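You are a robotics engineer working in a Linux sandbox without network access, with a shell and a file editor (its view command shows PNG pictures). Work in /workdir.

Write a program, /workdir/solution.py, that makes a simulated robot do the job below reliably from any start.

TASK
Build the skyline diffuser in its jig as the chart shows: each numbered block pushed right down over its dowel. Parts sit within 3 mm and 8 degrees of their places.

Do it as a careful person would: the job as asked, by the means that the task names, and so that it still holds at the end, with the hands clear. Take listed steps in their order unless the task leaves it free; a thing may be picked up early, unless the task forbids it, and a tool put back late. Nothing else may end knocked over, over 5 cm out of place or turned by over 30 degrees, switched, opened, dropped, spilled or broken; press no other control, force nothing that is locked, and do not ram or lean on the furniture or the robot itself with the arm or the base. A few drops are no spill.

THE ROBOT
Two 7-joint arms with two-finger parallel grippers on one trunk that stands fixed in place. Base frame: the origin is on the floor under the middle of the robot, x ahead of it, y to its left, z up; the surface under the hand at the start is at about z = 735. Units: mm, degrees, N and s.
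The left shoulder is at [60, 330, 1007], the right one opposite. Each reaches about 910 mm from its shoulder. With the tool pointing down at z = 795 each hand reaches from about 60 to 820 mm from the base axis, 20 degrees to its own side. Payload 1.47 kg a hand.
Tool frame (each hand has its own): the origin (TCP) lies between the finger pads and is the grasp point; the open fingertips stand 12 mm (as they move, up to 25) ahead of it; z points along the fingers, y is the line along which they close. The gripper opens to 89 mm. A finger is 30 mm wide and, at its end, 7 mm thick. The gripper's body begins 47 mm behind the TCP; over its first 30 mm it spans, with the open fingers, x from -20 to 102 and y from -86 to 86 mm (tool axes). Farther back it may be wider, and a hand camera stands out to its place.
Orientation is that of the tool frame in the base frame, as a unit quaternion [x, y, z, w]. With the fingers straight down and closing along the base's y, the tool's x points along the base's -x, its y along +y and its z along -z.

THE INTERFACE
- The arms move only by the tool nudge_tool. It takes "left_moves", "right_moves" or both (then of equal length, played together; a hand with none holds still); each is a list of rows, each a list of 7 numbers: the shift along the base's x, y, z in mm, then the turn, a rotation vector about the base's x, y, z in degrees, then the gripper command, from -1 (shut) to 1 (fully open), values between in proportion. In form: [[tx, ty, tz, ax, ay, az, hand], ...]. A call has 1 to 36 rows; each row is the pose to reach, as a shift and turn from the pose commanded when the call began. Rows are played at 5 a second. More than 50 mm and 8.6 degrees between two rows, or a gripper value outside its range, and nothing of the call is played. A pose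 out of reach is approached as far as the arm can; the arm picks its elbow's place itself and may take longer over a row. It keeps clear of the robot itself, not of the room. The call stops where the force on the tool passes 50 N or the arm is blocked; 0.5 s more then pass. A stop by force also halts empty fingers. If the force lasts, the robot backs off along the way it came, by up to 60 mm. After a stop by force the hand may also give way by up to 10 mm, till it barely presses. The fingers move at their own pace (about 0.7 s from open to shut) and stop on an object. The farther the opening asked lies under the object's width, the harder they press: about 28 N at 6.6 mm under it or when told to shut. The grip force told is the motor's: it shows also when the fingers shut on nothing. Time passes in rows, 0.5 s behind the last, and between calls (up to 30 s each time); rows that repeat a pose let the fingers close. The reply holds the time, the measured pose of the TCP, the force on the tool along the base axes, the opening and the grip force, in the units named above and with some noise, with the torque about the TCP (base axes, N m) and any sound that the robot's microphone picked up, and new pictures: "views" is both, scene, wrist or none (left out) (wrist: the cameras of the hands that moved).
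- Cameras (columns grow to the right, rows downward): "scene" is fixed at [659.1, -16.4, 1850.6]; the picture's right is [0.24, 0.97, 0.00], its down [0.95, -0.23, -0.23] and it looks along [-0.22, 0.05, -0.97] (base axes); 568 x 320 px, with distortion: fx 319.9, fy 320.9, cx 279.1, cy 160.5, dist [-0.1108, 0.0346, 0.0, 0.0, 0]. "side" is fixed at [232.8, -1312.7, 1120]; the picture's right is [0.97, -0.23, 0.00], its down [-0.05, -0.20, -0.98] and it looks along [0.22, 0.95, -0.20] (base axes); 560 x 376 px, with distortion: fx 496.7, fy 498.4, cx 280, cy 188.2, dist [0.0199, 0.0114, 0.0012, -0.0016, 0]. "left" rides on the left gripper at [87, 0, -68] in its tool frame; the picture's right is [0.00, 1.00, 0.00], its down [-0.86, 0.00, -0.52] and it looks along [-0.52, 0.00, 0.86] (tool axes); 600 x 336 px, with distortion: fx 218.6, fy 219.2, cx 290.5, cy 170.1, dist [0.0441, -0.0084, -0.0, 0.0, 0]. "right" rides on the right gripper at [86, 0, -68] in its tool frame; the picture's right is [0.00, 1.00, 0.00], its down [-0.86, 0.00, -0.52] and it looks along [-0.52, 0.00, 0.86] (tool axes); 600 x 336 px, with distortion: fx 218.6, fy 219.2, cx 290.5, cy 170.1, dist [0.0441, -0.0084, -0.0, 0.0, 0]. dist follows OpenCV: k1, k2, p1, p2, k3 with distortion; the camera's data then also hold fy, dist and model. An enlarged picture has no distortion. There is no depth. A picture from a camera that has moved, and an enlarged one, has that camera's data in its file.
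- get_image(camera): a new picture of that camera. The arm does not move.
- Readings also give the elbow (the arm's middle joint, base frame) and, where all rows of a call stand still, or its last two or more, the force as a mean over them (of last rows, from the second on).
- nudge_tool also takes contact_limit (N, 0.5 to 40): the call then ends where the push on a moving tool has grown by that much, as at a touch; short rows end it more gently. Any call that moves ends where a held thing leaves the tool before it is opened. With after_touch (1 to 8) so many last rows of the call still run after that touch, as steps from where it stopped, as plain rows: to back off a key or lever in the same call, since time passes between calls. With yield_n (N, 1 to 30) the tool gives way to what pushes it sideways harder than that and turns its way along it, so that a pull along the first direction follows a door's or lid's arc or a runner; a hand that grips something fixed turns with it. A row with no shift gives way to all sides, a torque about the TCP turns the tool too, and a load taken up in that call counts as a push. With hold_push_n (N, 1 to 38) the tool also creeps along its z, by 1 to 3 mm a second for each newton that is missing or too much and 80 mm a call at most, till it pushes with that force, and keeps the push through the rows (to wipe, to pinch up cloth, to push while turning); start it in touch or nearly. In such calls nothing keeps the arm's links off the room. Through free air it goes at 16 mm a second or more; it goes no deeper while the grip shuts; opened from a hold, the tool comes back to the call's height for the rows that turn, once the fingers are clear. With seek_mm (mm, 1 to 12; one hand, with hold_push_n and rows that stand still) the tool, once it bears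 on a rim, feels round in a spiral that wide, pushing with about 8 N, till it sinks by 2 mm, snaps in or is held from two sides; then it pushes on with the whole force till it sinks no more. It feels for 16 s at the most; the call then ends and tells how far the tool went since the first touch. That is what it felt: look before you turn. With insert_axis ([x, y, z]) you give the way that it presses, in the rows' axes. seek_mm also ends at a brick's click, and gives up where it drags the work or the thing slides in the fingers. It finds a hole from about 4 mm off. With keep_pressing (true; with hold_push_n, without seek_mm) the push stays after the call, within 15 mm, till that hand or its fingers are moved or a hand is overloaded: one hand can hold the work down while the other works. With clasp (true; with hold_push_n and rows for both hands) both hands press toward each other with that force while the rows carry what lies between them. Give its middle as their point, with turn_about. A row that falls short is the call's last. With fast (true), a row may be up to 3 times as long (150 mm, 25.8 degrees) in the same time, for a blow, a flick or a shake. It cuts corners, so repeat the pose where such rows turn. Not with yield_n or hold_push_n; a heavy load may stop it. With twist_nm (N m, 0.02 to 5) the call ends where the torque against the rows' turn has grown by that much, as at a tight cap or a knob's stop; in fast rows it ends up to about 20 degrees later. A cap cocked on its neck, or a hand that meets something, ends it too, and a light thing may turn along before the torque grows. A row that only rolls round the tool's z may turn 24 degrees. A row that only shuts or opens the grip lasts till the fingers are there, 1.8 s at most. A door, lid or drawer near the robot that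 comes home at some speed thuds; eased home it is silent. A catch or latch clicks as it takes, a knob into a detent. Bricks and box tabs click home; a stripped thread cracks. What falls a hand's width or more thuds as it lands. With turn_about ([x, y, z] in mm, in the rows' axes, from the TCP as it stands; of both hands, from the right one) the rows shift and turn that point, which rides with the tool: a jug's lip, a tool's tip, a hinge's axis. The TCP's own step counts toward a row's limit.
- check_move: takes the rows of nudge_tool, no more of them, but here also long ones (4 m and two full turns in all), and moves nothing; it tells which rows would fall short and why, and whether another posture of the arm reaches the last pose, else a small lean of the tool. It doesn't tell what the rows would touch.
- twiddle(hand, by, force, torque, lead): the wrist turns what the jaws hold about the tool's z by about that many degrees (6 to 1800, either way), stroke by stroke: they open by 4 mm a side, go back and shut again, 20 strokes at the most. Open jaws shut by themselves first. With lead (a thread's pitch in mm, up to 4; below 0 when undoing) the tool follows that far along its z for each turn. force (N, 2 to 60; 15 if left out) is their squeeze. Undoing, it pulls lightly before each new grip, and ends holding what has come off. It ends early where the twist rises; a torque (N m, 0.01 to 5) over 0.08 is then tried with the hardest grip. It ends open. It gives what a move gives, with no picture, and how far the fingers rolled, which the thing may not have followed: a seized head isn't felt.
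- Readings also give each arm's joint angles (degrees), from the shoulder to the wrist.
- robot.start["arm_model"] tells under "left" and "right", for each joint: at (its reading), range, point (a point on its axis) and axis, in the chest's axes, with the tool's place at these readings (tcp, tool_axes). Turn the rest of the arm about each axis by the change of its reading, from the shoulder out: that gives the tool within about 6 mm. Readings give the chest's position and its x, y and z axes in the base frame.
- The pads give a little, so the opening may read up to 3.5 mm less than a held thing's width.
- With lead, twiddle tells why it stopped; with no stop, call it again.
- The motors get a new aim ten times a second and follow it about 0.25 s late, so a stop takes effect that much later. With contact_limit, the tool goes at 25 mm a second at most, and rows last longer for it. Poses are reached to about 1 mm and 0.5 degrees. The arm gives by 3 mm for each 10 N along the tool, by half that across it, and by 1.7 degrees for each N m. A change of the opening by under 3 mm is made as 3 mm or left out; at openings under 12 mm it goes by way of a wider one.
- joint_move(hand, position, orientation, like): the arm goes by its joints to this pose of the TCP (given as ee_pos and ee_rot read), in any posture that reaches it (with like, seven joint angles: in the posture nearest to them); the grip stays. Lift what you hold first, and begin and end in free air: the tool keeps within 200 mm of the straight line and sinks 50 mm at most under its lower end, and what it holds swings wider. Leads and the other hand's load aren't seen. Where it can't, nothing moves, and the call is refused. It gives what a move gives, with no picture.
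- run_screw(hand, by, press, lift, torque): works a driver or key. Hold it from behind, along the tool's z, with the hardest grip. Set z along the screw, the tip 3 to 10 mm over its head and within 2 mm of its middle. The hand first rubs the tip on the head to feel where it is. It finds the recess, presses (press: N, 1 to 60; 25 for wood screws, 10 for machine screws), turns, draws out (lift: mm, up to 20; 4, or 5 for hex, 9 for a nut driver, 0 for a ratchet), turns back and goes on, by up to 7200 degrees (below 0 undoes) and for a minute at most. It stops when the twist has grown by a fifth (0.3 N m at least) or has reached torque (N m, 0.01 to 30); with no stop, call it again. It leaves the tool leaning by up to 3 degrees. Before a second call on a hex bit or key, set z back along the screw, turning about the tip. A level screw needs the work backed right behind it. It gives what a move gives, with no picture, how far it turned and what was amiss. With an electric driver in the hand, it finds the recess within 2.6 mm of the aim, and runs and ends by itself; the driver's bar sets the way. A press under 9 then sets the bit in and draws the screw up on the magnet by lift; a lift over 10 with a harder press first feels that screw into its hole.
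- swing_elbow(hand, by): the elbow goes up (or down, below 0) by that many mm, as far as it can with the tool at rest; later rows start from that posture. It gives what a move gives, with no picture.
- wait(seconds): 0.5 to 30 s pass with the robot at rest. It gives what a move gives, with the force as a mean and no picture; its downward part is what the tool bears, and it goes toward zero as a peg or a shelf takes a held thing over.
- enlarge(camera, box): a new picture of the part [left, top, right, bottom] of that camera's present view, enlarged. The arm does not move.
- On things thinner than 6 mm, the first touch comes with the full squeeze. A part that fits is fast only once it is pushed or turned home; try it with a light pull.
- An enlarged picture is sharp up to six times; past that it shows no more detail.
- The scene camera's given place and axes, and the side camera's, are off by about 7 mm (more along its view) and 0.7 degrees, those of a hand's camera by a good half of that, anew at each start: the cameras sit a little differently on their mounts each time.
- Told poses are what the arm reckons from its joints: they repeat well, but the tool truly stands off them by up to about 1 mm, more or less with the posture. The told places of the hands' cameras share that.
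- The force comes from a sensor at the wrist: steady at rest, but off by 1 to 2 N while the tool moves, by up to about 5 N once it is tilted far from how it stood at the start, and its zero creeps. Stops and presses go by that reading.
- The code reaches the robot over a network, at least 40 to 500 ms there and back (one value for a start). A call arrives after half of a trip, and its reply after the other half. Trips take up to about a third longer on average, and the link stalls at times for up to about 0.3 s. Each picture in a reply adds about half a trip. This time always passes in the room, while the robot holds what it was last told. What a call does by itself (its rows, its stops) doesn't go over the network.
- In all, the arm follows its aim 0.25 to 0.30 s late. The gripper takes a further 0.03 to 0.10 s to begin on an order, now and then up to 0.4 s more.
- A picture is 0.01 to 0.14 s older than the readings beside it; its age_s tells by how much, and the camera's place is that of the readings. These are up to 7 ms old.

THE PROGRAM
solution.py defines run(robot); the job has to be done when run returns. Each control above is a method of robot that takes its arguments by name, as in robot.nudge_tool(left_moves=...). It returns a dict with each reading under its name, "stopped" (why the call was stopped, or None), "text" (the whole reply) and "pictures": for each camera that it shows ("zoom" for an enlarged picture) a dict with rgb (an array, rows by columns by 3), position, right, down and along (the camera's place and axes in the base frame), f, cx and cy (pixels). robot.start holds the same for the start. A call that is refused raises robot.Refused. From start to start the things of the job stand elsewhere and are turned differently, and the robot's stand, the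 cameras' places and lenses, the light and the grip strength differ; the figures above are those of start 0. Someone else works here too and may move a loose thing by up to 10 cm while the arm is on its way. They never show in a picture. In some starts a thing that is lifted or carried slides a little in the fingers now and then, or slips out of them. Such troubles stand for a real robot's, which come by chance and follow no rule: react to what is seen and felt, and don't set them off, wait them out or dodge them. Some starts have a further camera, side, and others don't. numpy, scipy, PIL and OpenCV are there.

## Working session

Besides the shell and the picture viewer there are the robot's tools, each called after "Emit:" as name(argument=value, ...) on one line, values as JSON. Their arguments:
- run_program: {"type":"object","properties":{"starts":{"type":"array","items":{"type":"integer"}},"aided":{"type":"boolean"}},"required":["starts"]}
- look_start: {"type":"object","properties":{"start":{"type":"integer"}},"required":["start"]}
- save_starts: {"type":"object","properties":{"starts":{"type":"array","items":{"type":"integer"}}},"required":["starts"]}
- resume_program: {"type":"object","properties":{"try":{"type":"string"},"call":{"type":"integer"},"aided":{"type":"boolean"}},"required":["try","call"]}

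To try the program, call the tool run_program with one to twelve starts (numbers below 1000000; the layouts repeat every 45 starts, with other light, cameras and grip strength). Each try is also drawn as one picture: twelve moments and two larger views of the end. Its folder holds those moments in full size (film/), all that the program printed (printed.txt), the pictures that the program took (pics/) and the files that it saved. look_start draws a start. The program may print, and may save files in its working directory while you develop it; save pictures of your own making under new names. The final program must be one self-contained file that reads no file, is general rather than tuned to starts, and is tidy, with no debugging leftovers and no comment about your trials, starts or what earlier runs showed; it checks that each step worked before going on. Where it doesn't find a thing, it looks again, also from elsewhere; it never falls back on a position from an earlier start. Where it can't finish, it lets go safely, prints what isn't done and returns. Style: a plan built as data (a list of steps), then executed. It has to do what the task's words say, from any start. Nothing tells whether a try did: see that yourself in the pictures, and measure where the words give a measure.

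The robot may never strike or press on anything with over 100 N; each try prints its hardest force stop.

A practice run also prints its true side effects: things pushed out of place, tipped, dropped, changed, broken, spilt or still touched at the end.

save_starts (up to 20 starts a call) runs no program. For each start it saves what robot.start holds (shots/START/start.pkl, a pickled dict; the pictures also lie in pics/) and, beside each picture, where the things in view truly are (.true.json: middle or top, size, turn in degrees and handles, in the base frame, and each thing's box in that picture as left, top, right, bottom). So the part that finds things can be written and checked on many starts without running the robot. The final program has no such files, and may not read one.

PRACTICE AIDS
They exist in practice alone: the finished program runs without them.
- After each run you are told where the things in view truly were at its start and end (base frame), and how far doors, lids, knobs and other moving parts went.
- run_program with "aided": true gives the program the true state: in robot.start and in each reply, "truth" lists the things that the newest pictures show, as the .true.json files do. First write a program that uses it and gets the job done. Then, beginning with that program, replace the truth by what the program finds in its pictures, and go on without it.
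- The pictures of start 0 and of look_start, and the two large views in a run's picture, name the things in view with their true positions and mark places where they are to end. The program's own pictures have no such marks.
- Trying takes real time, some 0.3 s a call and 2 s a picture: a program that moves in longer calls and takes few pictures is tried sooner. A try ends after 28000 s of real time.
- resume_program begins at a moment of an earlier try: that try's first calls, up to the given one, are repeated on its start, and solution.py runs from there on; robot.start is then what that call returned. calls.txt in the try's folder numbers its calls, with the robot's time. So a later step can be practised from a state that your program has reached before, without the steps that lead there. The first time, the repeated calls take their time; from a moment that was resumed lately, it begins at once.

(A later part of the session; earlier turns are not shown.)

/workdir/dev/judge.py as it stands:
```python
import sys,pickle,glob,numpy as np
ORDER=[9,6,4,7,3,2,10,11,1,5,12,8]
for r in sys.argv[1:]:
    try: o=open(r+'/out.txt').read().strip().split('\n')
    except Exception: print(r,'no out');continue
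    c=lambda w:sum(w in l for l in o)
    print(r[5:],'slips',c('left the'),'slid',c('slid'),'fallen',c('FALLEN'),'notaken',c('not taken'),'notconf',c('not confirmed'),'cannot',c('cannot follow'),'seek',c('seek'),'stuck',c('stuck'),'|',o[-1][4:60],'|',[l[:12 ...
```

Emit:
run_program(starts=[166,167,168,169,170,171,172,173,174,175,176,177], aided=true)

```text
start 166: the program ran to its end; ended at 528 s after 301 calls; force stops 0; side effects: none; picture: runs/030_start166/film.png
truly, at the start (base frame, mm): birch diffuser block middle [440.0, 335.0, 790.0], turned 10.0 degrees; birch diffuser block middle [427.0, 252.0, 750.0], turned -65.0 degrees; walnut diffuser block middle [380.0, 180.0, 785.0], turned 42.0 degrees; cherry diffuser block middle [410.0, -129.0, 755.0], turned 23.0 degrees; oak diffuser block middle [456.0, -205.0, 780.0], turned -146.0 degrees; oak diffuser block middle [433.0, -327.0, 760.0], turned -155.0 degrees; oak diffuser block middle [617.0, 295.0, 800.0], turned -51.0 degrees; walnut diffuser block middle [527.0, 131.0, 805.0], turned -96.0 degrees; cherry diffuser block middle [627.0, 121.0, 795.0], turned 41.0 degrees; birch diffuser block middle [600.0, -178.0, 770.0], turned -92.0 degrees; walnut diffuser block middle [576.0, -250.0, 765.0], turned -96.0 degrees; cherry diffuser block middle [509.0, -342.0, 775.0], turned -2.0 degrees; diffuser board middle [555.0, -20.0, 747.0], turned -90.0 degrees; diffuser chart middle [828.0, -241.0, 868.0], turned -78.0 degrees
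truly, at the end (base frame, mm): birch diffuser block middle [608.0, 43.0, 802.0], turned 1.0 degrees; birch diffuser block middle [524.0, 43.0, 762.0], turned -90.0 degrees; walnut diffuser block middle [524.0, -82.0, 797.0], turned 0.0 degrees; cherry diffuser block middle [566.0, 2.0, 767.0], turned 0.0 degrees; oak diffuser block middle [608.0, -82.0, 792.0], turned -90.0 degrees; oak diffuser block middle [566.0, 43.0, 772.0], turned -179.0 degrees; oak diffuser block middle [566.0, -81.0, 812.0], turned -90.0 degrees; walnut diffuser block middle [524.0, -40.0, 817.0], turned -90.0 degrees; cherry diffuser block middle [566.0, -40.0, 807.0], turned 1.0 degrees; birch diffuser block middle [524.0, 2.0, 782.0], turned -89.0 degrees; walnut diffuser block middle [608.0, -40.0, 777.0], turned -90.0 degrees; cherry diffuser block middle [608.0, 2.0, 787.0], turned 1.0 degrees; binding post pack middle [490.0, -655.0, 746.0], turned -86.0 degrees
301   inspect 12 [-0.6 -0.5  1.2] -0.3
302 cpu 29 s, calls 302, test drops 0

start 167: the program ran to its end; ended at 532 s after 268 calls; force stops 0; side effects: none; picture: runs/030_start167/film.png
truly, at the start (base frame, mm): birch diffuser block middle [552.0, 352.0, 790.0], turned -123.0 degrees; birch diffuser block middle [461.0, 147.0, 750.0], turned -77.0 degrees; walnut diffuser block middle [380.0, 106.0, 785.0], turned -161.0 degrees; cherry diffuser block middle [418.0, -201.0, 755.0], turned 22.0 degrees; oak diffuser block middle [494.0, -206.0, 780.0], turned -79.0 degrees; oak diffuser block middle [394.0, -314.0, 760.0], turned -130.0 degrees; oak diffuser block middle [687.0, 256.0, 800.0], turned 170.0 degrees; walnut diffuser block middle [656.0, 130.0, 805.0], turned 71.0 degrees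; cherry diffuser block middle [574.0, 161.0, 795.0], turned 69.0 degrees; birch diffuser block middle [633.0, -186.0, 770.0], turned 180.0 degrees; walnut diffuser block middle [604.0, -314.0, 765.0], turned -121.0 degrees; cherry diffuser block middle [496.0, -349.0, 775.0], turned -168.0 degrees; diffuser board middle [555.0, -20.0, 747.0], turned -90.0 degrees; diffuser chart middle [795.0, -239.0, 868.0], turned -82.0 degrees
truly, at the end (base frame, mm): birch diffuser block middle [607.0, 43.0, 802.0], turned -180.0 degrees; birch diffuser block middle [523.0, 43.0, 762.0], turned -89.0 degrees; walnut diffuser block middle [524.0, -82.0, 797.0], turned 180.0 degrees; cherry diffuser block middle [565.0, 1.0, 767.0], turned 0.0 degrees; oak diffuser block middle [608.0, -82.0, 792.0], turned -89.0 degrees; oak diffuser block middle [565.0, 43.0, 772.0], turned -89.0 degrees; oak diffuser block middle [566.0, -82.0, 812.0], turned -180.0 degrees; walnut diffuser block middle [524.0, -41.0, 817.0], turned 90.0 degrees; cherry diffuser block middle [565.0, -40.0, 807.0], turned 90.0 degrees; birch diffuser block middle [523.0, 1.0, 782.0], turned -180.0 degrees; walnut diffuser block middle [607.0, -40.0, 777.0], turned -89.0 degrees; cherry diffuser block middle [607.0, 2.0, 787.0], turned -89.0 degrees; binding post pack middle [490.0, -655.0, 746.0], turned -86.0 degrees
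268   inspect 12 [-0.4 -0.6  1.1] -0.3
269 cpu 22 s, calls 269, test drops 0

start 168: the program ran to its end; ended at 598 s after 420 calls; force stops 0; side effects: none; picture: runs/030_start168/film.png
truly, at the start (base frame, mm): birch diffuser block middle [406.0, 270.0, 790.0], turned 24.0 degrees; birch diffuser block middle [482.0, 285.0, 750.0], turned -90.0 degrees; walnut diffuser block middle [389.0, 112.0, 785.0], turned -126.0 degrees; cherry diffuser block middle [408.0, -163.0, 755.0], turned -128.0 degrees; oak diffuser block middle [589.0, -320.0, 780.0], turned -89.0 degrees; oak diffuser block middle [632.0, -437.0, 760.0], turned 28.0 degrees; oak diffuser block middle [651.0, 251.0, 800.0], turned -122.0 degrees; walnut diffuser block middle [544.0, 170.0, 805.0], turned -57.0 degrees; cherry diffuser block middle [696.0, 37.0, 795.0], turned 168.0 degrees; birch diffuser block middle [676.0, -70.0, 770.0], turned 89.0 degrees; walnut diffuser block middle [602.0, -177.0, 765.0], turned 137.0 degrees; cherry diffuser block middle [522.0, -296.0, 775.0], turned -60.0 degrees; diffuser board middle [555.0, -20.0, 747.0], turned -90.0 degrees; leaflet middle [841.0, 220.0, 868.0], turned 90.0 degrees
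truly, at the end (base frame, mm): birch diffuser block middle [608.0, 42.0, 802.0], turned 0.0 degrees; birch diffuser block middle [524.0, 42.0, 762.0], turned -89.0 degrees; walnut diffuser block middle [525.0, -82.0, 797.0], turned -90.0 degrees; cherry diffuser block middle [566.0, 2.0, 767.0], turned -89.0 degrees; oak diffuser block middle [608.0, -82.0, 792.0], turned -89.0 degrees; oak diffuser block middle [566.0, 43.0, 772.0], turned 1.0 degrees; oak diffuser block middle [566.0, -82.0, 812.0], turned 180.0 degrees; walnut diffuser block middle [525.0, -41.0, 817.0], turned -90.0 degrees; cherry diffuser block middle [566.0, -41.0, 807.0], turned -180.0 degrees; birch diffuser block middle [524.0, 1.0, 782.0], turned 91.0 degrees; walnut diffuser block middle [608.0, -40.0, 777.0], turned -179.0 degrees; cherry diffuser block middle [608.0, 1.0, 787.0], turned 1.0 degrees; binding post pack middle [490.0, -655.0, 746.0], turned -86.0 degrees
truly, parts that move: brown spares box inner wall turns from 90 (shut) to 0 (open) degrees: -0 at the start, -0 to -0 on the way, -0 at the end; brown spares box right front ear turns from 90 (shut) to 0 (open) degrees: -0 at the start, -0 to -0 on the way, -0 at the end; brown spares box wall top turns from 90 (shut) to 0 (open) degrees: -0 at the start, -0 to -0 on the way, -0 at the end
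420   inspect 12 [ 0.   0.9 -0.3] -0.5
421 cpu 35 s, calls 421, test drops 0

start 169: the program ran to its end; ended at 471 s after 281 calls; force stops 0; side effects: none; picture: runs/030_start169/film.png
truly, at the start (base frame, mm): birch diffuser block middle [383.0, 122.0, 790.0], turned 102.0 degrees; birch diffuser block middle [415.0, -34.0, 750.0], turned 105.0 degrees; walnut diffuser block middle [401.0, -119.0, 785.0], turned 20.0 degrees; cherry diffuser block middle [428.0, -290.0, 755.0], turned 165.0 degrees; oak diffuser block middle [513.0, -343.0, 780.0], turned -97.0 degrees; oak diffuser block middle [469.0, -461.0, 760.0], turned 13.0 degrees; oak diffuser block middle [585.0, 169.0, 800.0], turned -112.0 degrees; walnut diffuser block middle [584.0, 34.0, 805.0], turned -76.0 degrees; cherry diffuser block middle [675.0, -5.0, 795.0], turned 168.0 degrees; birch diffuser block middle [617.0, -313.0, 770.0], turned -145.0 degrees; walnut diffuser block middle [554.0, -453.0, 765.0], turned -88.0 degrees; cherry diffuser block middle [554.0, -576.0, 775.0], turned 102.0 degrees; diffuser board middle [555.0, -170.0, 747.0], turned -90.0 degrees
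truly, at the end (base frame, mm): birch diffuser block middle [607.0, -107.0, 802.0], turned 92.0 degrees; birch diffuser block middle [524.0, -107.0, 762.0], turned 92.0 degrees; walnut diffuser block middle [525.0, -232.0, 797.0], turned 2.0 degrees; cherry diffuser block middle [566.0, -149.0, 767.0], turned -180.0 degrees; oak diffuser block middle [608.0, -231.0, 792.0], turned -89.0 degrees; oak diffuser block middle [566.0, -106.0, 772.0], turned 91.0 degrees; oak diffuser block middle [566.0, -232.0, 812.0], turned -88.0 degrees; walnut diffuser block middle [525.0, -190.0, 817.0], turned -89.0 degrees; cherry diffuser block middle [566.0, -190.0, 807.0], turned -179.0 degrees; birch diffuser block middle [524.0, -149.0, 782.0], turned -178.0 degrees; walnut diffuser block middle [608.0, -189.0, 777.0], turned -88.0 degrees; cherry diffuser block middle [608.0, -148.0, 787.0], turned -178.0 degrees
truly, parts that move: brown spares box inner wall turns from 90 (shut) to 0 (open) degrees: -0 at the start, -0 to -0 on the way, -0 at the end
281   inspect 12 [-0.7  1.  -0.3] 0.8
282 cpu 27 s, calls 282, test drops 0

start 170: the program ran to its end; ended at 531 s after 289 calls; force stops 0; side effects: none; picture: runs/030_start170/film.png
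truly, at the start (base frame, mm): birch diffuser block middle [578.0, 328.0, 790.0], turned 145.0 degrees; birch diffuser block middle [681.0, 148.0, 750.0], turned -121.0 degrees; walnut diffuser block middle [519.0, 98.0, 785.0], turned -90.0 degrees; cherry diffuser block middle [502.0, -118.0, 755.0], turned 50.0 degrees; oak diffuser block middle [510.0, -217.0, 780.0], turned 159.0 degrees; oak diffuser block middle [636.0, -474.0, 760.0], turned 105.0 degrees; oak diffuser block middle [782.0, 236.0, 800.0], turned -133.0 degrees; walnut diffuser block middle [653.0, 228.0, 805.0], turned -56.0 degrees; cherry diffuser block middle [695.0, 71.0, 795.0], turned -174.0 degrees; birch diffuser block middle [700.0, -235.0, 770.0], turned -124.0 degrees; walnut diffuser block middle [581.0, -382.0, 765.0], turned -161.0 degrees; cherry diffuser block middle [717.0, -455.0, 775.0], turned -44.0 degrees; diffuser board middle [655.0, -70.0, 747.0], turned -90.0 degrees
truly, at the end (base frame, mm): birch diffuser block middle [708.0, -7.0, 802.0], turned 180.0 degrees; birch diffuser block middle [625.0, -7.0, 762.0], turned -180.0 degrees; walnut diffuser block middle [624.0, -132.0, 797.0], turned -90.0 degrees; cherry diffuser block middle [666.0, -48.0, 767.0], turned 89.0 degrees; oak diffuser block middle [708.0, -132.0, 792.0], turned -180.0 degrees; oak diffuser block middle [666.0, -7.0, 772.0], turned -180.0 degrees; oak diffuser block middle [666.0, -132.0, 812.0], turned 180.0 degrees; walnut diffuser block middle [624.0, -90.0, 817.0], turned -90.0 degrees; cherry diffuser block middle [666.0, -90.0, 807.0], turned -180.0 degrees; birch diffuser block middle [624.0, -48.0, 782.0], turned -90.0 degrees; walnut diffuser block middle [708.0, -90.0, 777.0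], turned 180.0 degrees; cherry diffuser block middle [708.0, -48.0, 787.0], turned 0.0 degrees
truly, parts that move: brown spares box inner wall turns from 90 (shut) to 0 (open) degrees: -0 at the start, -0 to -0 on the way, -0 at the end
289 unwind right [-24. -50.  -1. 142.   6.  74. -25.]
290 cpu 24 s, calls 290, test drops 0

start 171: the program ran to its end; ended at 843 s after 491 calls; force stops 0; side effects: none; picture: runs/030_start171/film.png
truly, at the start (base frame, mm): birch diffuser block middle [554.0, 286.0, 790.0], turned -80.0 degrees; birch diffuser block middle [415.0, 172.0, 750.0], turned -54.0 degrees; walnut diffuser block middle [461.0, 80.0, 785.0], turned 129.0 degrees; cherry diffuser block middle [424.0, -153.0, 755.0], turned 158.0 degrees; oak diffuser block middle [536.0, -231.0, 780.0], turned 56.0 degrees; oak diffuser block middle [393.0, -467.0, 760.0], turned -1.0 degrees; oak diffuser block middle [422.0, 259.0, 800.0], turned -175.0 degrees; walnut diffuser block middle [655.0, 156.0, 805.0], turned 176.0 degrees; cherry diffuser block middle [688.0, 26.0, 795.0], turned 86.0 degrees; birch diffuser block middle [654.0, -209.0, 770.0], turned 155.0 degrees; walnut diffuser block middle [538.0, -366.0, 765.0], turned 5.0 degrees; cherry diffuser block middle [583.0, -428.0, 775.0], turned -97.0 degrees; diffuser board middle [555.0, -70.0, 747.0], turned -90.0 degrees; diffuser chart middle [814.0, -293.0, 868.0], turned -93.0 degrees
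truly, at the end (base frame, mm): birch diffuser block middle [608.0, -7.0, 802.0], turned -90.0 degrees; birch diffuser block middle [524.0, -7.0, 762.0], turned -89.0 degrees; walnut diffuser block middle [525.0, -132.0, 797.0], turned 91.0 degrees; cherry diffuser block middle [566.0, -49.0, 767.0], turned -180.0 degrees; oak diffuser block middle [608.0, -132.0, 792.0], turned 91.0 degrees; oak diffuser block middle [566.0, -7.0, 772.0], turned -179.0 degrees; oak diffuser block middle [566.0, -132.0, 812.0], turned -180.0 degrees; walnut diffuser block middle [524.0, -90.0, 817.0], turned -180.0 degrees; cherry diffuser block middle [566.0, -90.0, 807.0], turned 90.0 degrees; birch diffuser block middle [524.0, -48.0, 782.0], turned -179.0 degrees; walnut diffuser block middle [608.0, -90.0, 777.0], turned 1.0 degrees; cherry diffuser block middle [608.0, -48.0, 787.0], turned -89.0 degrees
truly, parts that move: brown spares box inner wall turns from 90 (shut) to 0 (open) degrees: -0 at the start, -0 to -0 on the way, -0 at the end; brown spares box wall top turns from 90 (shut) to 0 (open) degrees: -0 at the start, -0 to -0 on the way, -0 at the end; brown spares box right front ear turns from 90 (shut) to 0 (open) degrees: -0 at the start, -0 to -0 on the way, -0 at the end
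491   inspect 12 [-0.7  0.5  0.6] 0.1
492 cpu 41 s, calls 492, test drops 0

start 172: the program ran to its end; ended at 502 s after 319 calls; force stops 0; side effects: none; picture: runs/030_start172/film.png
truly, at the start (base frame, mm): birch diffuser block middle [506.0, 334.0, 790.0], turned -11.0 degrees; birch diffuser block middle [542.0, 201.0, 750.0], turned -92.0 degrees; walnut diffuser block middle [506.0, 96.0, 785.0], turned -164.0 degrees; cherry diffuser block middle [556.0, -257.0, 755.0], turned 117.0 degrees; oak diffuser block middle [652.0, -345.0, 780.0], turned 166.0 degrees; oak diffuser block middle [507.0, -405.0, 760.0], turned -50.0 degrees; oak diffuser block middle [585.0, 299.0, 800.0], turned -133.0 degrees; walnut diffuser block middle [674.0, 145.0, 805.0], turned -75.0 degrees; cherry diffuser block middle [691.0, 223.0, 795.0], turned 98.0 degrees; birch diffuser block middle [615.0, -187.0, 770.0], turned 138.0 degrees; walnut diffuser block middle [724.0, -202.0, 765.0], turned 139.0 degrees; cherry diffuser block middle [687.0, -453.0, 775.0], turned -85.0 degrees; diffuser board middle [655.0, -20.0, 747.0], turned -90.0 degrees
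truly, at the end (base frame, mm): birch diffuser block middle [707.0, 43.0, 802.0], turned 1.0 degrees; birch diffuser block middle [624.0, 43.0, 762.0], turned 1.0 degrees; walnut diffuser block middle [625.0, -82.0, 797.0], turned -179.0 degrees; cherry diffuser block middle [666.0, 2.0, 767.0], turned 91.0 degrees; oak diffuser block middle [708.0, -81.0, 792.0], turned -179.0 degrees; oak diffuser block middle [666.0, 43.0, 772.0], turned 1.0 degrees; oak diffuser block middle [666.0, -81.0, 812.0], turned -90.0 degrees; walnut diffuser block middle [624.0, -40.0, 817.0], turned -90.0 degrees; cherry diffuser block middle [666.0, -40.0, 807.0], turned -180.0 degrees; birch diffuser block middle [625.0, 1.0, 782.0], turned -180.0 degrees; walnut diffuser block middle [708.0, -40.0, 777.0], turned 91.0 degrees; cherry diffuser block middle [708.0, 2.0, 787.0], turned 1.0 degrees
truly, parts that move: brown spares box inner wall turns from 90 (shut) to 0 (open) degrees: -0 at the start, -0 to -0 on the way, -0 at the end
319   inspect 12 [-1.4  0.5  0.8] -0.1
320 cpu 28 s, calls 320, test drops 0

start 173: the program ran to its end; ended at 558 s after 279 calls; force stops 0; side effects: none; picture: runs/030_start173/film.png
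truly, at the start (base frame, mm): birch diffuser block middle [464.0, 404.0, 790.0], turned 20.0 degrees; birch diffuser block middle [450.0, 296.0, 750.0], turned 150.0 degrees; walnut diffuser block middle [647.0, 197.0, 785.0], turned -87.0 degrees; cherry diffuser block middle [454.0, -46.0, 755.0], turned -49.0 degrees; oak diffuser block middle [513.0, -232.0, 780.0], turned -112.0 degrees; oak diffuser block middle [554.0, -378.0, 760.0], turned -57.0 degrees; oak diffuser block middle [736.0, 367.0, 800.0], turned -45.0 degrees; walnut diffuser block middle [585.0, 306.0, 805.0], turned -108.0 degrees; cherry diffuser block middle [709.0, 264.0, 795.0], turned -174.0 degrees; birch diffuser block middle [639.0, -162.0, 770.0], turned -108.0 degrees; walnut diffuser block middle [707.0, -182.0, 765.0], turned 97.0 degrees; cherry diffuser block middle [649.0, -301.0, 775.0], turned -6.0 degrees; diffuser board middle [605.0, 30.0, 747.0], turned -90.0 degrees
truly, at the end (base frame, mm): birch diffuser block middle [658.0, 92.0, 802.0], turned 1.0 degrees; birch diffuser block middle [575.0, 92.0, 762.0], turned -180.0 degrees; walnut diffuser block middle [575.0, -33.0, 797.0], turned -90.0 degrees; cherry diffuser block middle [616.0, 50.0, 767.0], turned -90.0 degrees; oak diffuser block middle [658.0, -33.0, 792.0], turned -90.0 degrees; oak diffuser block middle [616.0, 92.0, 772.0], turned 1.0 degrees; oak diffuser block middle [616.0, -33.0, 812.0], turned -89.0 degrees; walnut diffuser block middle [574.0, 8.0, 817.0], turned -90.0 degrees; cherry diffuser block middle [616.0, 9.0, 807.0], turned -180.0 degrees; birch diffuser block middle [574.0, 51.0, 782.0], turned -90.0 degrees; walnut diffuser block middle [658.0, 9.0, 777.0], turned 90.0 degrees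; cherry diffuser block middle [658.0, 51.0, 787.0], turned 1.0 degrees; binding post pack middle [540.0, -605.0, 746.0], turned -86.0 degrees
truly, parts that move: brown spares box inner wall turns from 90 (shut) to 0 (open) degrees: -0 at the start, -0 to -0 on the way, -0 at the end; brown spares box wall top turns from 90 (shut) to 0 (open) degrees: -0 at the start, -0 to -0 on the way, -0 at the end
279   inspect 12 [ 1.8 -2.   1.8] -0.4
280 cpu 21 s, calls 280, test drops 0

start 174: the program ran to its end; ended at 450 s after 279 calls; force stops 0; side effects: none; picture: runs/030_start174/film.png
truly, at the start (base frame, mm): birch diffuser block middle [636.0, 393.0, 790.0], turned 173.0 degrees; birch diffuser block middle [445.0, 281.0, 750.0], turned -163.0 degrees; walnut diffuser block middle [517.0, 202.0, 785.0], turned -106.0 degrees; cherry diffuser block middle [495.0, -169.0, 755.0], turned -104.0 degrees; oak diffuser block middle [598.0, -108.0, 780.0], turned -67.0 degrees; oak diffuser block middle [534.0, -321.0, 760.0], turned 7.0 degrees; oak diffuser block middle [750.0, 333.0, 800.0], turned 159.0 degrees; walnut diffuser block middle [615.0, 222.0, 805.0], turned -51.0 degrees; cherry diffuser block middle [694.0, 237.0, 795.0], turned 156.0 degrees; birch diffuser block middle [681.0, -106.0, 770.0], turned -78.0 degrees; walnut diffuser block middle [578.0, -210.0, 765.0], turned -57.0 degrees; cherry diffuser block middle [662.0, -294.0, 775.0], turned -69.0 degrees; diffuser board middle [605.0, 30.0, 747.0], turned -90.0 degrees
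truly, at the end (base frame, mm): birch diffuser block middle [658.0, 93.0, 802.0], turned 90.0 degrees; birch diffuser block middle [575.0, 93.0, 762.0], turned -180.0 degrees; walnut diffuser block middle [574.0, -32.0, 797.0], turned -89.0 degrees; cherry diffuser block middle [616.0, 52.0, 767.0], turned -90.0 degrees; oak diffuser block middle [658.0, -32.0, 792.0], turned -89.0 degrees; oak diffuser block middle [616.0, 93.0, 772.0], turned 0.0 degrees; oak diffuser block middle [616.0, -32.0, 812.0], turned 90.0 degrees; walnut diffuser block middle [574.0, 10.0, 817.0], turned -90.0 degrees; cherry diffuser block middle [616.0, 10.0, 807.0], turned 180.0 degrees; birch diffuser block middle [575.0, 52.0, 782.0], turned -90.0 degrees; walnut diffuser block middle [658.0, 10.0, 777.0], turned -89.0 degrees; cherry diffuser block middle [658.0, 52.0, 787.0], turned 0.0 degrees; binding post pack middle [540.0, -605.0, 746.0], turned -86.0 degrees
279   inspect 12 [ 1.9 -0.6  3.1] -0.3
280 cpu 22 s, calls 280, test drops 0

start 175: the program ran to its end; ended at 435 s after 272 calls; force stops 0; side effects: none; picture: runs/030_start175/film.png
truly, at the start (base frame, mm): birch diffuser block middle [571.0, 298.0, 790.0], turned 7.0 degrees; birch diffuser block middle [418.0, 108.0, 750.0], turned -23.0 degrees; walnut diffuser block middle [356.0, 29.0, 785.0], turned 105.0 degrees; cherry diffuser block middle [450.0, -289.0, 755.0], turned -56.0 degrees; oak diffuser block middle [474.0, -399.0, 780.0], turned 168.0 degrees; oak diffuser block middle [483.0, -518.0, 760.0], turned 175.0 degrees; oak diffuser block middle [537.0, 210.0, 800.0], turned -140.0 degrees; walnut diffuser block middle [586.0, 103.0, 805.0], turned -90.0 degrees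; cherry diffuser block middle [516.0, 45.0, 795.0], turned 65.0 degrees; birch diffuser block middle [580.0, -266.0, 770.0], turned -74.0 degrees; walnut diffuser block middle [571.0, -340.0, 765.0], turned -125.0 degrees; cherry diffuser block middle [569.0, -486.0, 775.0], turned -89.0 degrees; leaflet middle [791.0, 120.0, 868.0], turned 90.0 degrees; diffuser board middle [505.0, -120.0, 747.0], turned -90.0 degrees; diffuser chart middle [755.0, -368.0, 868.0], turned -79.0 degrees
truly, at the end (base frame, mm): birch diffuser block middle [558.0, -57.0, 802.0], turned 0.0 degrees; birch diffuser block middle [474.0, -57.0, 762.0], turned -89.0 degrees; walnut diffuser block middle [475.0, -183.0, 797.0], turned 91.0 degrees; cherry diffuser block middle [516.0, -99.0, 767.0], turned -89.0 degrees; oak diffuser block middle [558.0, -183.0, 792.0], turned -179.0 degrees; oak diffuser block middle [516.0, -58.0, 772.0], turned -89.0 degrees; oak diffuser block middle [516.0, -183.0, 812.0], turned -180.0 degrees; walnut diffuser block middle [474.0, -141.0, 817.0], turned -90.0 degrees; cherry diffuser block middle [516.0, -141.0, 807.0], turned 91.0 degrees; birch diffuser block middle [474.0, -99.0, 782.0], turned -89.0 degrees; walnut diffuser block middle [558.0, -141.0, 777.0], turned -89.0 degrees; cherry diffuser block middle [558.0, -99.0, 787.0], turned 1.0 degrees
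truly, parts that move: brown spares box inner wall turns from 90 (shut) to 0 (open) degrees: -0 at the start, -0 to -0 on the way, -0 at the end
272   inspect 12 [ 0.1 -0.2  0.4] -0.4
273 cpu 24 s, calls 273, test drops 0

start 176: the program ran to its end; ended at 443 s after 269 calls; force stops 0; side effects: none; picture: runs/030_start176/film.png
truly, at the start (base frame, mm): birch diffuser block middle [587.0, 299.0, 790.0], turned -116.0 degrees; birch diffuser block middle [575.0, 230.0, 750.0], turned -113.0 degrees; walnut diffuser block middle [424.0, 214.0, 785.0], turned 44.0 degrees; cherry diffuser block middle [430.0, -91.0, 755.0], turned 61.0 degrees; oak diffuser block middle [542.0, -338.0, 780.0], turned -119.0 degrees; oak diffuser block middle [509.0, -430.0, 760.0], turned -6.0 degrees; oak diffuser block middle [527.0, 382.0, 800.0], turned -19.0 degrees; walnut diffuser block middle [666.0, 248.0, 805.0], turned -123.0 degrees; cherry diffuser block middle [700.0, 113.0, 795.0], turned -88.0 degrees; birch diffuser block middle [642.0, -172.0, 770.0], turned -70.0 degrees; walnut diffuser block middle [587.0, -251.0, 765.0], turned 14.0 degrees; cherry diffuser block middle [699.0, -393.0, 775.0], turned 149.0 degrees; diffuser board middle [605.0, -20.0, 747.0], turned -90.0 degrees
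truly, at the end (base frame, mm): birch diffuser block middle [658.0, 43.0, 802.0], turned -180.0 degrees; birch diffuser block middle [575.0, 43.0, 762.0], turned -90.0 degrees; walnut diffuser block middle [574.0, -81.0, 797.0], turned 2.0 degrees; cherry diffuser block middle [616.0, 1.0, 767.0], turned 90.0 degrees; oak diffuser block middle [658.0, -82.0, 792.0], turned -89.0 degrees; oak diffuser block middle [616.0, 43.0, 772.0], turned 1.0 degrees; oak diffuser block middle [616.0, -82.0, 812.0], turned -90.0 degrees; walnut diffuser block middle [574.0, -40.0, 817.0], turned -90.0 degrees; cherry diffuser block middle [616.0, -40.0, 807.0], turned -90.0 degrees; birch diffuser block middle [574.0, 2.0, 782.0], turned -89.0 degrees; walnut diffuser block middle [658.0, -39.0, 777.0], turned 0.0 degrees; cherry diffuser block middle [658.0, 2.0, 787.0], turned -180.0 degrees
truly, parts that move: brown spares box inner wall turns from 90 (shut) to 0 (open) degrees: -0 at the start, -0 to -0 on the way, -0 at the end; brown spares box wall top turns from 90 (shut) to 0 (open) degrees: -0 at the start, -0 to -0 on the way, -0 at the end
269   inspect 12 [-0.1  0.4  1.1] -0.4
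270 cpu 21 s, calls 270, test drops 0

start 177: the program ran to its end; ended at 1035 s after 623 calls; force stops 0; side effects: none; picture: runs/030_start177/film.png
truly, at the start (base frame, mm): birch diffuser block middle [518.0, 216.0, 790.0], turned -148.0 degrees; birch diffuser block middle [535.0, 50.0, 750.0], turned -133.0 degrees; walnut diffuser block middle [528.0, -27.0, 785.0], turned -136.0 degrees; cherry diffuser block middle [545.0, -364.0, 755.0], turned -37.0 degrees; oak diffuser block middle [658.0, -502.0, 780.0], turned -109.0 degrees; oak diffuser block middle [654.0, -587.0, 760.0], turned 30.0 degrees; oak diffuser block middle [710.0, 240.0, 800.0], turned 68.0 degrees; walnut diffuser block middle [785.0, 67.0, 805.0], turned -125.0 degrees; cherry diffuser block middle [674.0, 24.0, 795.0], turned -152.0 degrees; birch diffuser block middle [714.0, -342.0, 770.0], turned 117.0 degrees; walnut diffuser block middle [729.0, -411.0, 765.0], turned -104.0 degrees; cherry diffuser block middle [753.0, -558.0, 775.0], turned -180.0 degrees; diffuser board middle [655.0, -170.0, 747.0], turned -90.0 degrees
truly, at the end (base frame, mm): birch diffuser block middle [518.0, 216.0, 790.0], turned -148.0 degrees; birch diffuser block middle [624.0, -107.0, 762.0], turned -89.0 degrees; walnut diffuser block middle [528.0, -27.0, 785.0], turned -136.0 degrees; cherry diffuser block middle [666.0, -149.0, 767.0], turned 1.0 degrees; oak diffuser block middle [658.0, -502.0, 780.0], turned -109.0 degrees; oak diffuser block middle [666.0, -108.0, 772.0], turned 91.0 degrees; oak diffuser block middle [710.0, 240.0, 800.0], turned 68.0 degrees; walnut diffuser block middle [785.0, 67.0, 805.0], turned -125.0 degrees; cherry diffuser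 block middle [674.0, 24.0, 795.0], turned -152.0 degrees; birch diffuser block middle [624.0, -149.0, 782.0], turned 90.0 degrees; walnut diffuser block middle [708.0, -190.0, 777.0], turned -179.0 degrees; cherry diffuser block middle [778.0, -312.0, 755.0], turned 86.0 degrees
truly, parts that move: brown spares box inner wall turns from 90 (shut) to 0 (open) degrees: -0 at the start, -0 to -0 on the way, -0 at the end
624 Not done: seat block 6, seat block 7, seat block 8, seat block 9, seat block 10, seat block 11, seat block 12, check
624 cpu 79 s, calls 624, test drops 0
```

```bash
cd /workdir && python3 dev/judge.py runs/030_* | cut -c1-260
```

```text
030_start166 slips 0 slid 0 fallen 0 notaken 0 notconf 0 cannot 0 seek 0 stuck 0 | cpu 29 s, calls 302, test drops 0 | []
030_start167 slips 0 slid 0 fallen 0 notaken 0 notconf 0 cannot 0 seek 0 stuck 0 | cpu 22 s, calls 269, test drops 0 | []
030_start168 slips 2 slid 3 fallen 2 notaken 0 notconf 0 cannot 0 seek 0 stuck 0 | cpu 35 s, calls 421, test drops 0 | []
030_start169 slips 0 slid 3 fallen 0 notaken 0 notconf 0 cannot 0 seek 2 stuck 0 | cpu 27 s, calls 282, test drops 0 | []
030_start170 slips 0 slid 0 fallen 0 notaken 0 notconf 0 cannot 0 seek 0 stuck 0 | cpu 24 s, calls 290, test drops 0 | []
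030_start171 slips 4 slid 2 fallen 2 notaken 0 notconf 0 cannot 0 seek 0 stuck 0 | cpu 41 s, calls 492, test drops 0 | []
030_start172 slips 1 slid 1 fallen 0 notaken 1 notconf 1 cannot 0 seek 1 stuck 0 | cpu 28 s, calls 320, test drops 0 | []
030_start173 slips 0 slid 0 fallen 0 notaken 0 notconf 0 cannot 0 seek 0 stuck 0 | cpu 21 s, calls 280, test drops 0 | []
030_start174 slips 0 slid 0 fallen 0 notaken 0 notconf 0 cannot 0 seek 0 stuck 0 | cpu 22 s, calls 280, test drops 0 | []
030_start175 slips 0 slid 0 fallen 0 notaken 0 notconf 0 cannot 0 seek 1 stuck 0 | cpu 24 s, calls 273, test drops 0 | []
030_start176 slips 0 slid 0 fallen 0 notaken 0 notconf 0 cannot 0 seek 0 stuck 0 | cpu 21 s, calls 270, test drops 0 | []
030_start177 slips 1 slid 1 fallen 8 notaken 0 notconf 0 cannot 0 seek 0 stuck 0 | cpu 79 s, calls 624, test drops 0 | ['516 Could not seat block 6: no way was found to bring block 6 to its dowel', '570 Could not seat block 6: no way was found to bring block 6
```

```bash
cd /workdir && grep -v "inspect\|unwind\|is off by" runs/030_start177/out.txt | cut -c1-150 | tail -52
```

```text
 87 move 2 right cost 9 lean 0>0 from [ 546. -365.  755.] [0. 0. 1.] to [ 666. -149.  767.] [0. 0. 1.]
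103 move 3 right cost 29 lean 15>15 from [ 655. -588.  760.] [0. 0. 1.] to [ 665. -107.  772.] [0. 0. 1.]
115   slid [-1.3 -0.   3.4] 2.5
119 move 4 right cost 10 lean 15>15 from [ 732. -411.  765.] [0. 0. 1.] to [ 708. -190.  777.] [0. 0. 1.]
123 move 4 right cost 11 lean 15>15 from [ 729. -412.  765.] [0. 0. 1.] to [ 708. -190.  777.] [0. 0. 1.]
139 move 5 right cost 3 lean 15>15 from [ 713. -342.  770.] [0. 0. 1.] to [ 624. -149.  782.] [0. 0. 1.]
155 move 6 right cost 12 lean 30>30 from [ 754. -557.  775.] [0. 0. 1.] to [ 708. -148.  787.] [0. 0. 1.]
165 Block 6: stopped in row 15 (right hand): the held thing left the tool; the commanded pose is now the measured one
201 FALLEN [6]
217   fit 6 [ 782.4 -276.8  754. ] [-0.13  0.99 -0.01] up [-1.   -0.05 -0.01] shares 0.59 0.00 -0.04
217   truth 6 [782.0, -277.0, 755.0] yaw 97.0 tilt 90 ERR [0.4 0.2 0. ] lean 90
217   MEANS (2, ['pull', 'wipe'], False)
217 DRAG wipe 6 right cost 96 lean 20>20 from [ 782. -277.  755.] [-0.1  1.   0. ] to [ 782. -337.  755.] [-0.1  1.   0. ]
224   dragged to [  0.   -0.4 -23.6]
259 FALLEN [6]
275   fit 6 [ 785.5 -292.6  754. ] [-0.13  0.99  0.  ] up [-1.   -0.07  0.  ] shares 0.56 0.00 -0.04
275   truth 6 [786.0, -293.0, 755.0] yaw 73.0 tilt 90 ERR [-0.5  0.4 -1. ] lean 90
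275   MEANS (2, ['pull', 'wipe'], False)
275 DRAG wipe 6 right cost 79 lean 20>20 from [ 786. -293.  754.] [-0.1  1.   0. ] to [ 717. -587.  757.] [-0.1  1.   0. ]
281   dragged to [ 55.9 248.  -14.2]
317 FALLEN [6]
333   fit 6 [ 779.8 -295.2  754.4] [-0.06  1.   -0.01] up [-1.   -0.02 -0.01] shares 0.62 0.01 -0.04
333   truth 6 [780.0, -295.0, 755.0] yaw 93.0 tilt 90 ERR [-0.2 -0.2  0. ] lean 90
333   MEANS (2, ['pull', 'wipe'], False)
333 DRAG wipe 6 right cost 79 lean 20>20 from [ 780. -295.  755.] [-0.1  1.   0. ] to [ 717. -587.  755.] [-0.1  1.   0. ]
339   dragged to [ 53.2 243.8 -22.2]
374 FALLEN [6]
393   fit 6 [ 779.  -293.8  754. ] [-0.05  1.   -0.01] up [-1.   -0.02 -0.01] shares 0.66 0.01 -0.03
393   truth 6 [779.0, -293.0, 755.0] yaw 92.0 tilt 90 ERR [-0.  -0.8  0. ] lean 90
393   MEANS (2, ['pull', 'wipe'], False)
393 DRAG wipe 6 right cost 82 lean 20>20 from [ 779. -294.  755.] [-0.  1.  0.] to [ 717. -587.  755.] [-0.  1.  0.]
399   dragged to [ 50.3 245.1 -13.6]
434 FALLEN [6]
456   fit 6 [ 778.5 -303.3  754.1] [ 0.05  1.   -0.01] up [-1.   -0.02 -0.01] shares 0.69 0.01 -0.04
456   truth 6 [778.0, -303.0, 755.0] yaw 87.0 tilt 90 ERR [ 0.5 -0.3  0. ] lean 90
456   MEANS (2, ['pull', 'wipe'], False)
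456 DRAG wipe 6 right cost 74 lean 20>20 from [ 779. -303.  755.] [0. 1. 0.] to [ 717. -587.  755.] [0. 1. 0.]
462   dragged to [ 49.8 236.1 -12.3]
497 FALLEN [6]
516   fit 6 [ 778.4 -311.7  754. ] [ 0.06  1.   -0.  ] up [ 0.03 -1.   -0.  ] shares 0.70 0.01 -0.04
516   truth 6 [778.0, -312.0, 755.0] yaw 86.0 tilt 90 ERR [0.4 0.3 0. ] lean 90
516 Could not seat block 6: no way was found to bring block 6 to its dowel
551 FALLEN [6]
570   fit 6 [ 778.5 -311.9  754.2] [0.06 1.   0.  ] up [-1.   -0.03  0.  ] shares 0.70 0.01 -0.04
570   truth 6 [778.0, -312.0, 755.0] yaw 86.0 tilt 90 ERR [0.5 0.1 0. ] lean 90
570 Could not seat block 6: no way was found to bring block 6 to its dowel
604 FALLEN [6]
623   fit 6 [ 778.4 -311.9  753.9] [ 0.06  1.   -0.  ] up [-1.   -0.03 -0.  ] shares 0.70 0.01 -0.03
623   truth 6 [778.0, -312.0, 755.0] yaw 86.0 tilt 90 ERR [0.4 0.1 0. ] lean 90
623 Could not seat block 6: no way was found to bring block 6 to its dowel
624 Not done: seat block 6, seat block 7, seat block 8, seat block 9, seat block 10, seat block 11, seat block 12, check all blocks, take the hands aw
624 cpu 79 s, calls 624, test drops 0
```

```bash
cd /workdir; ls; ls src dev tmp | head -150; wc -l src/*.py; cat dev/clean.sh dev/build.sh
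```

```text
__pycache__
dev
pics
runs
shots
solution.py
src
start0
tmp
dev:
base.py
build.sh
calls.py
clean.sh
e1.py
e2.py
e3.py
e4.py
falls.py
fiteval.py
fk.py
headon.py
joints.py
judge.py
logwrap.py
offline.py
plot.py
randboard.py
randplan.py
randsign.py
replan.py
show.sh
util.py

src:
10_core.py
20_view.py
30_board.py
40_disc.py
45_chart.py
47_held.py
50_room.py
55_fallen.py
60_plan.py
70_job.py

tmp:
D.pkl
a.png
all.py
b.png
ba.py
base015.py
c.py
clean_v24.py
ed.py
f1.py
f2.py
f3.py
f4.py
f5.py
f6.py
falls.json
fe0.txt
fe1.txt
fe2.txt
fiteval.pkl
g.py
g2.py
glyph.pkl
h.py
headon.pkl
k.py
mont.py
o0.txt
o1.txt
ov.py
prof
rb.txt
rb1.out
rb2.out
rooms.out
rooms.txt
rp0.txt
rs.txt
rs0.txt
rs1.txt
rs2.txt
sheet.py
slid.txt
src_v19
src_v22
src_v24
src_v27
t.py
t1.py
t10.py
t11.py
t12.py
t13.py
t14.py
t15.py
t16.py
t17.py
t18.py
t19.py
t2.py
t20.py
t21.py
t22.py
t23.py
t24.py
t25.py
t3.py
t4.py
t5.py
t6.py
t7.py
t8.py
t9.py
u.py
v.py
w.py
why.py
  249 src/10_core.py
   67 src/20_view.py
   79 src/30_board.py
  142 src/40_disc.py
   40 src/45_chart.py
   23 src/47_held.py
  210 src/50_room.py
  233 src/55_fallen.py
  248 src/60_plan.py
  517 src/70_job.py
 1808 total
#!/bin/bash
cd /workdir; cat src/*.py | grep -v "# DEBUG" > solution.py; python3 -m py_compile solution.py && echo built; python3 -m pyflakes solution.py 2>/dev/null; awk 'length>100' solution.py | wc -l
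#!/bin/bash
# usage: build.sh [prob count]
cd /workdir; cat src/*.py dev/logwrap.py | sed "s/^_DROPS=(0.0,0,0)/_DROPS=(${1:-0.0},${2:-0},${3:-0})/;s/^_LATE=99/_LATE=${4:-99}/;s/^_SIGN=0/_SIGN=${5:-0}/" > solution.py; python3 -m py_compile solution.py && echo built
```

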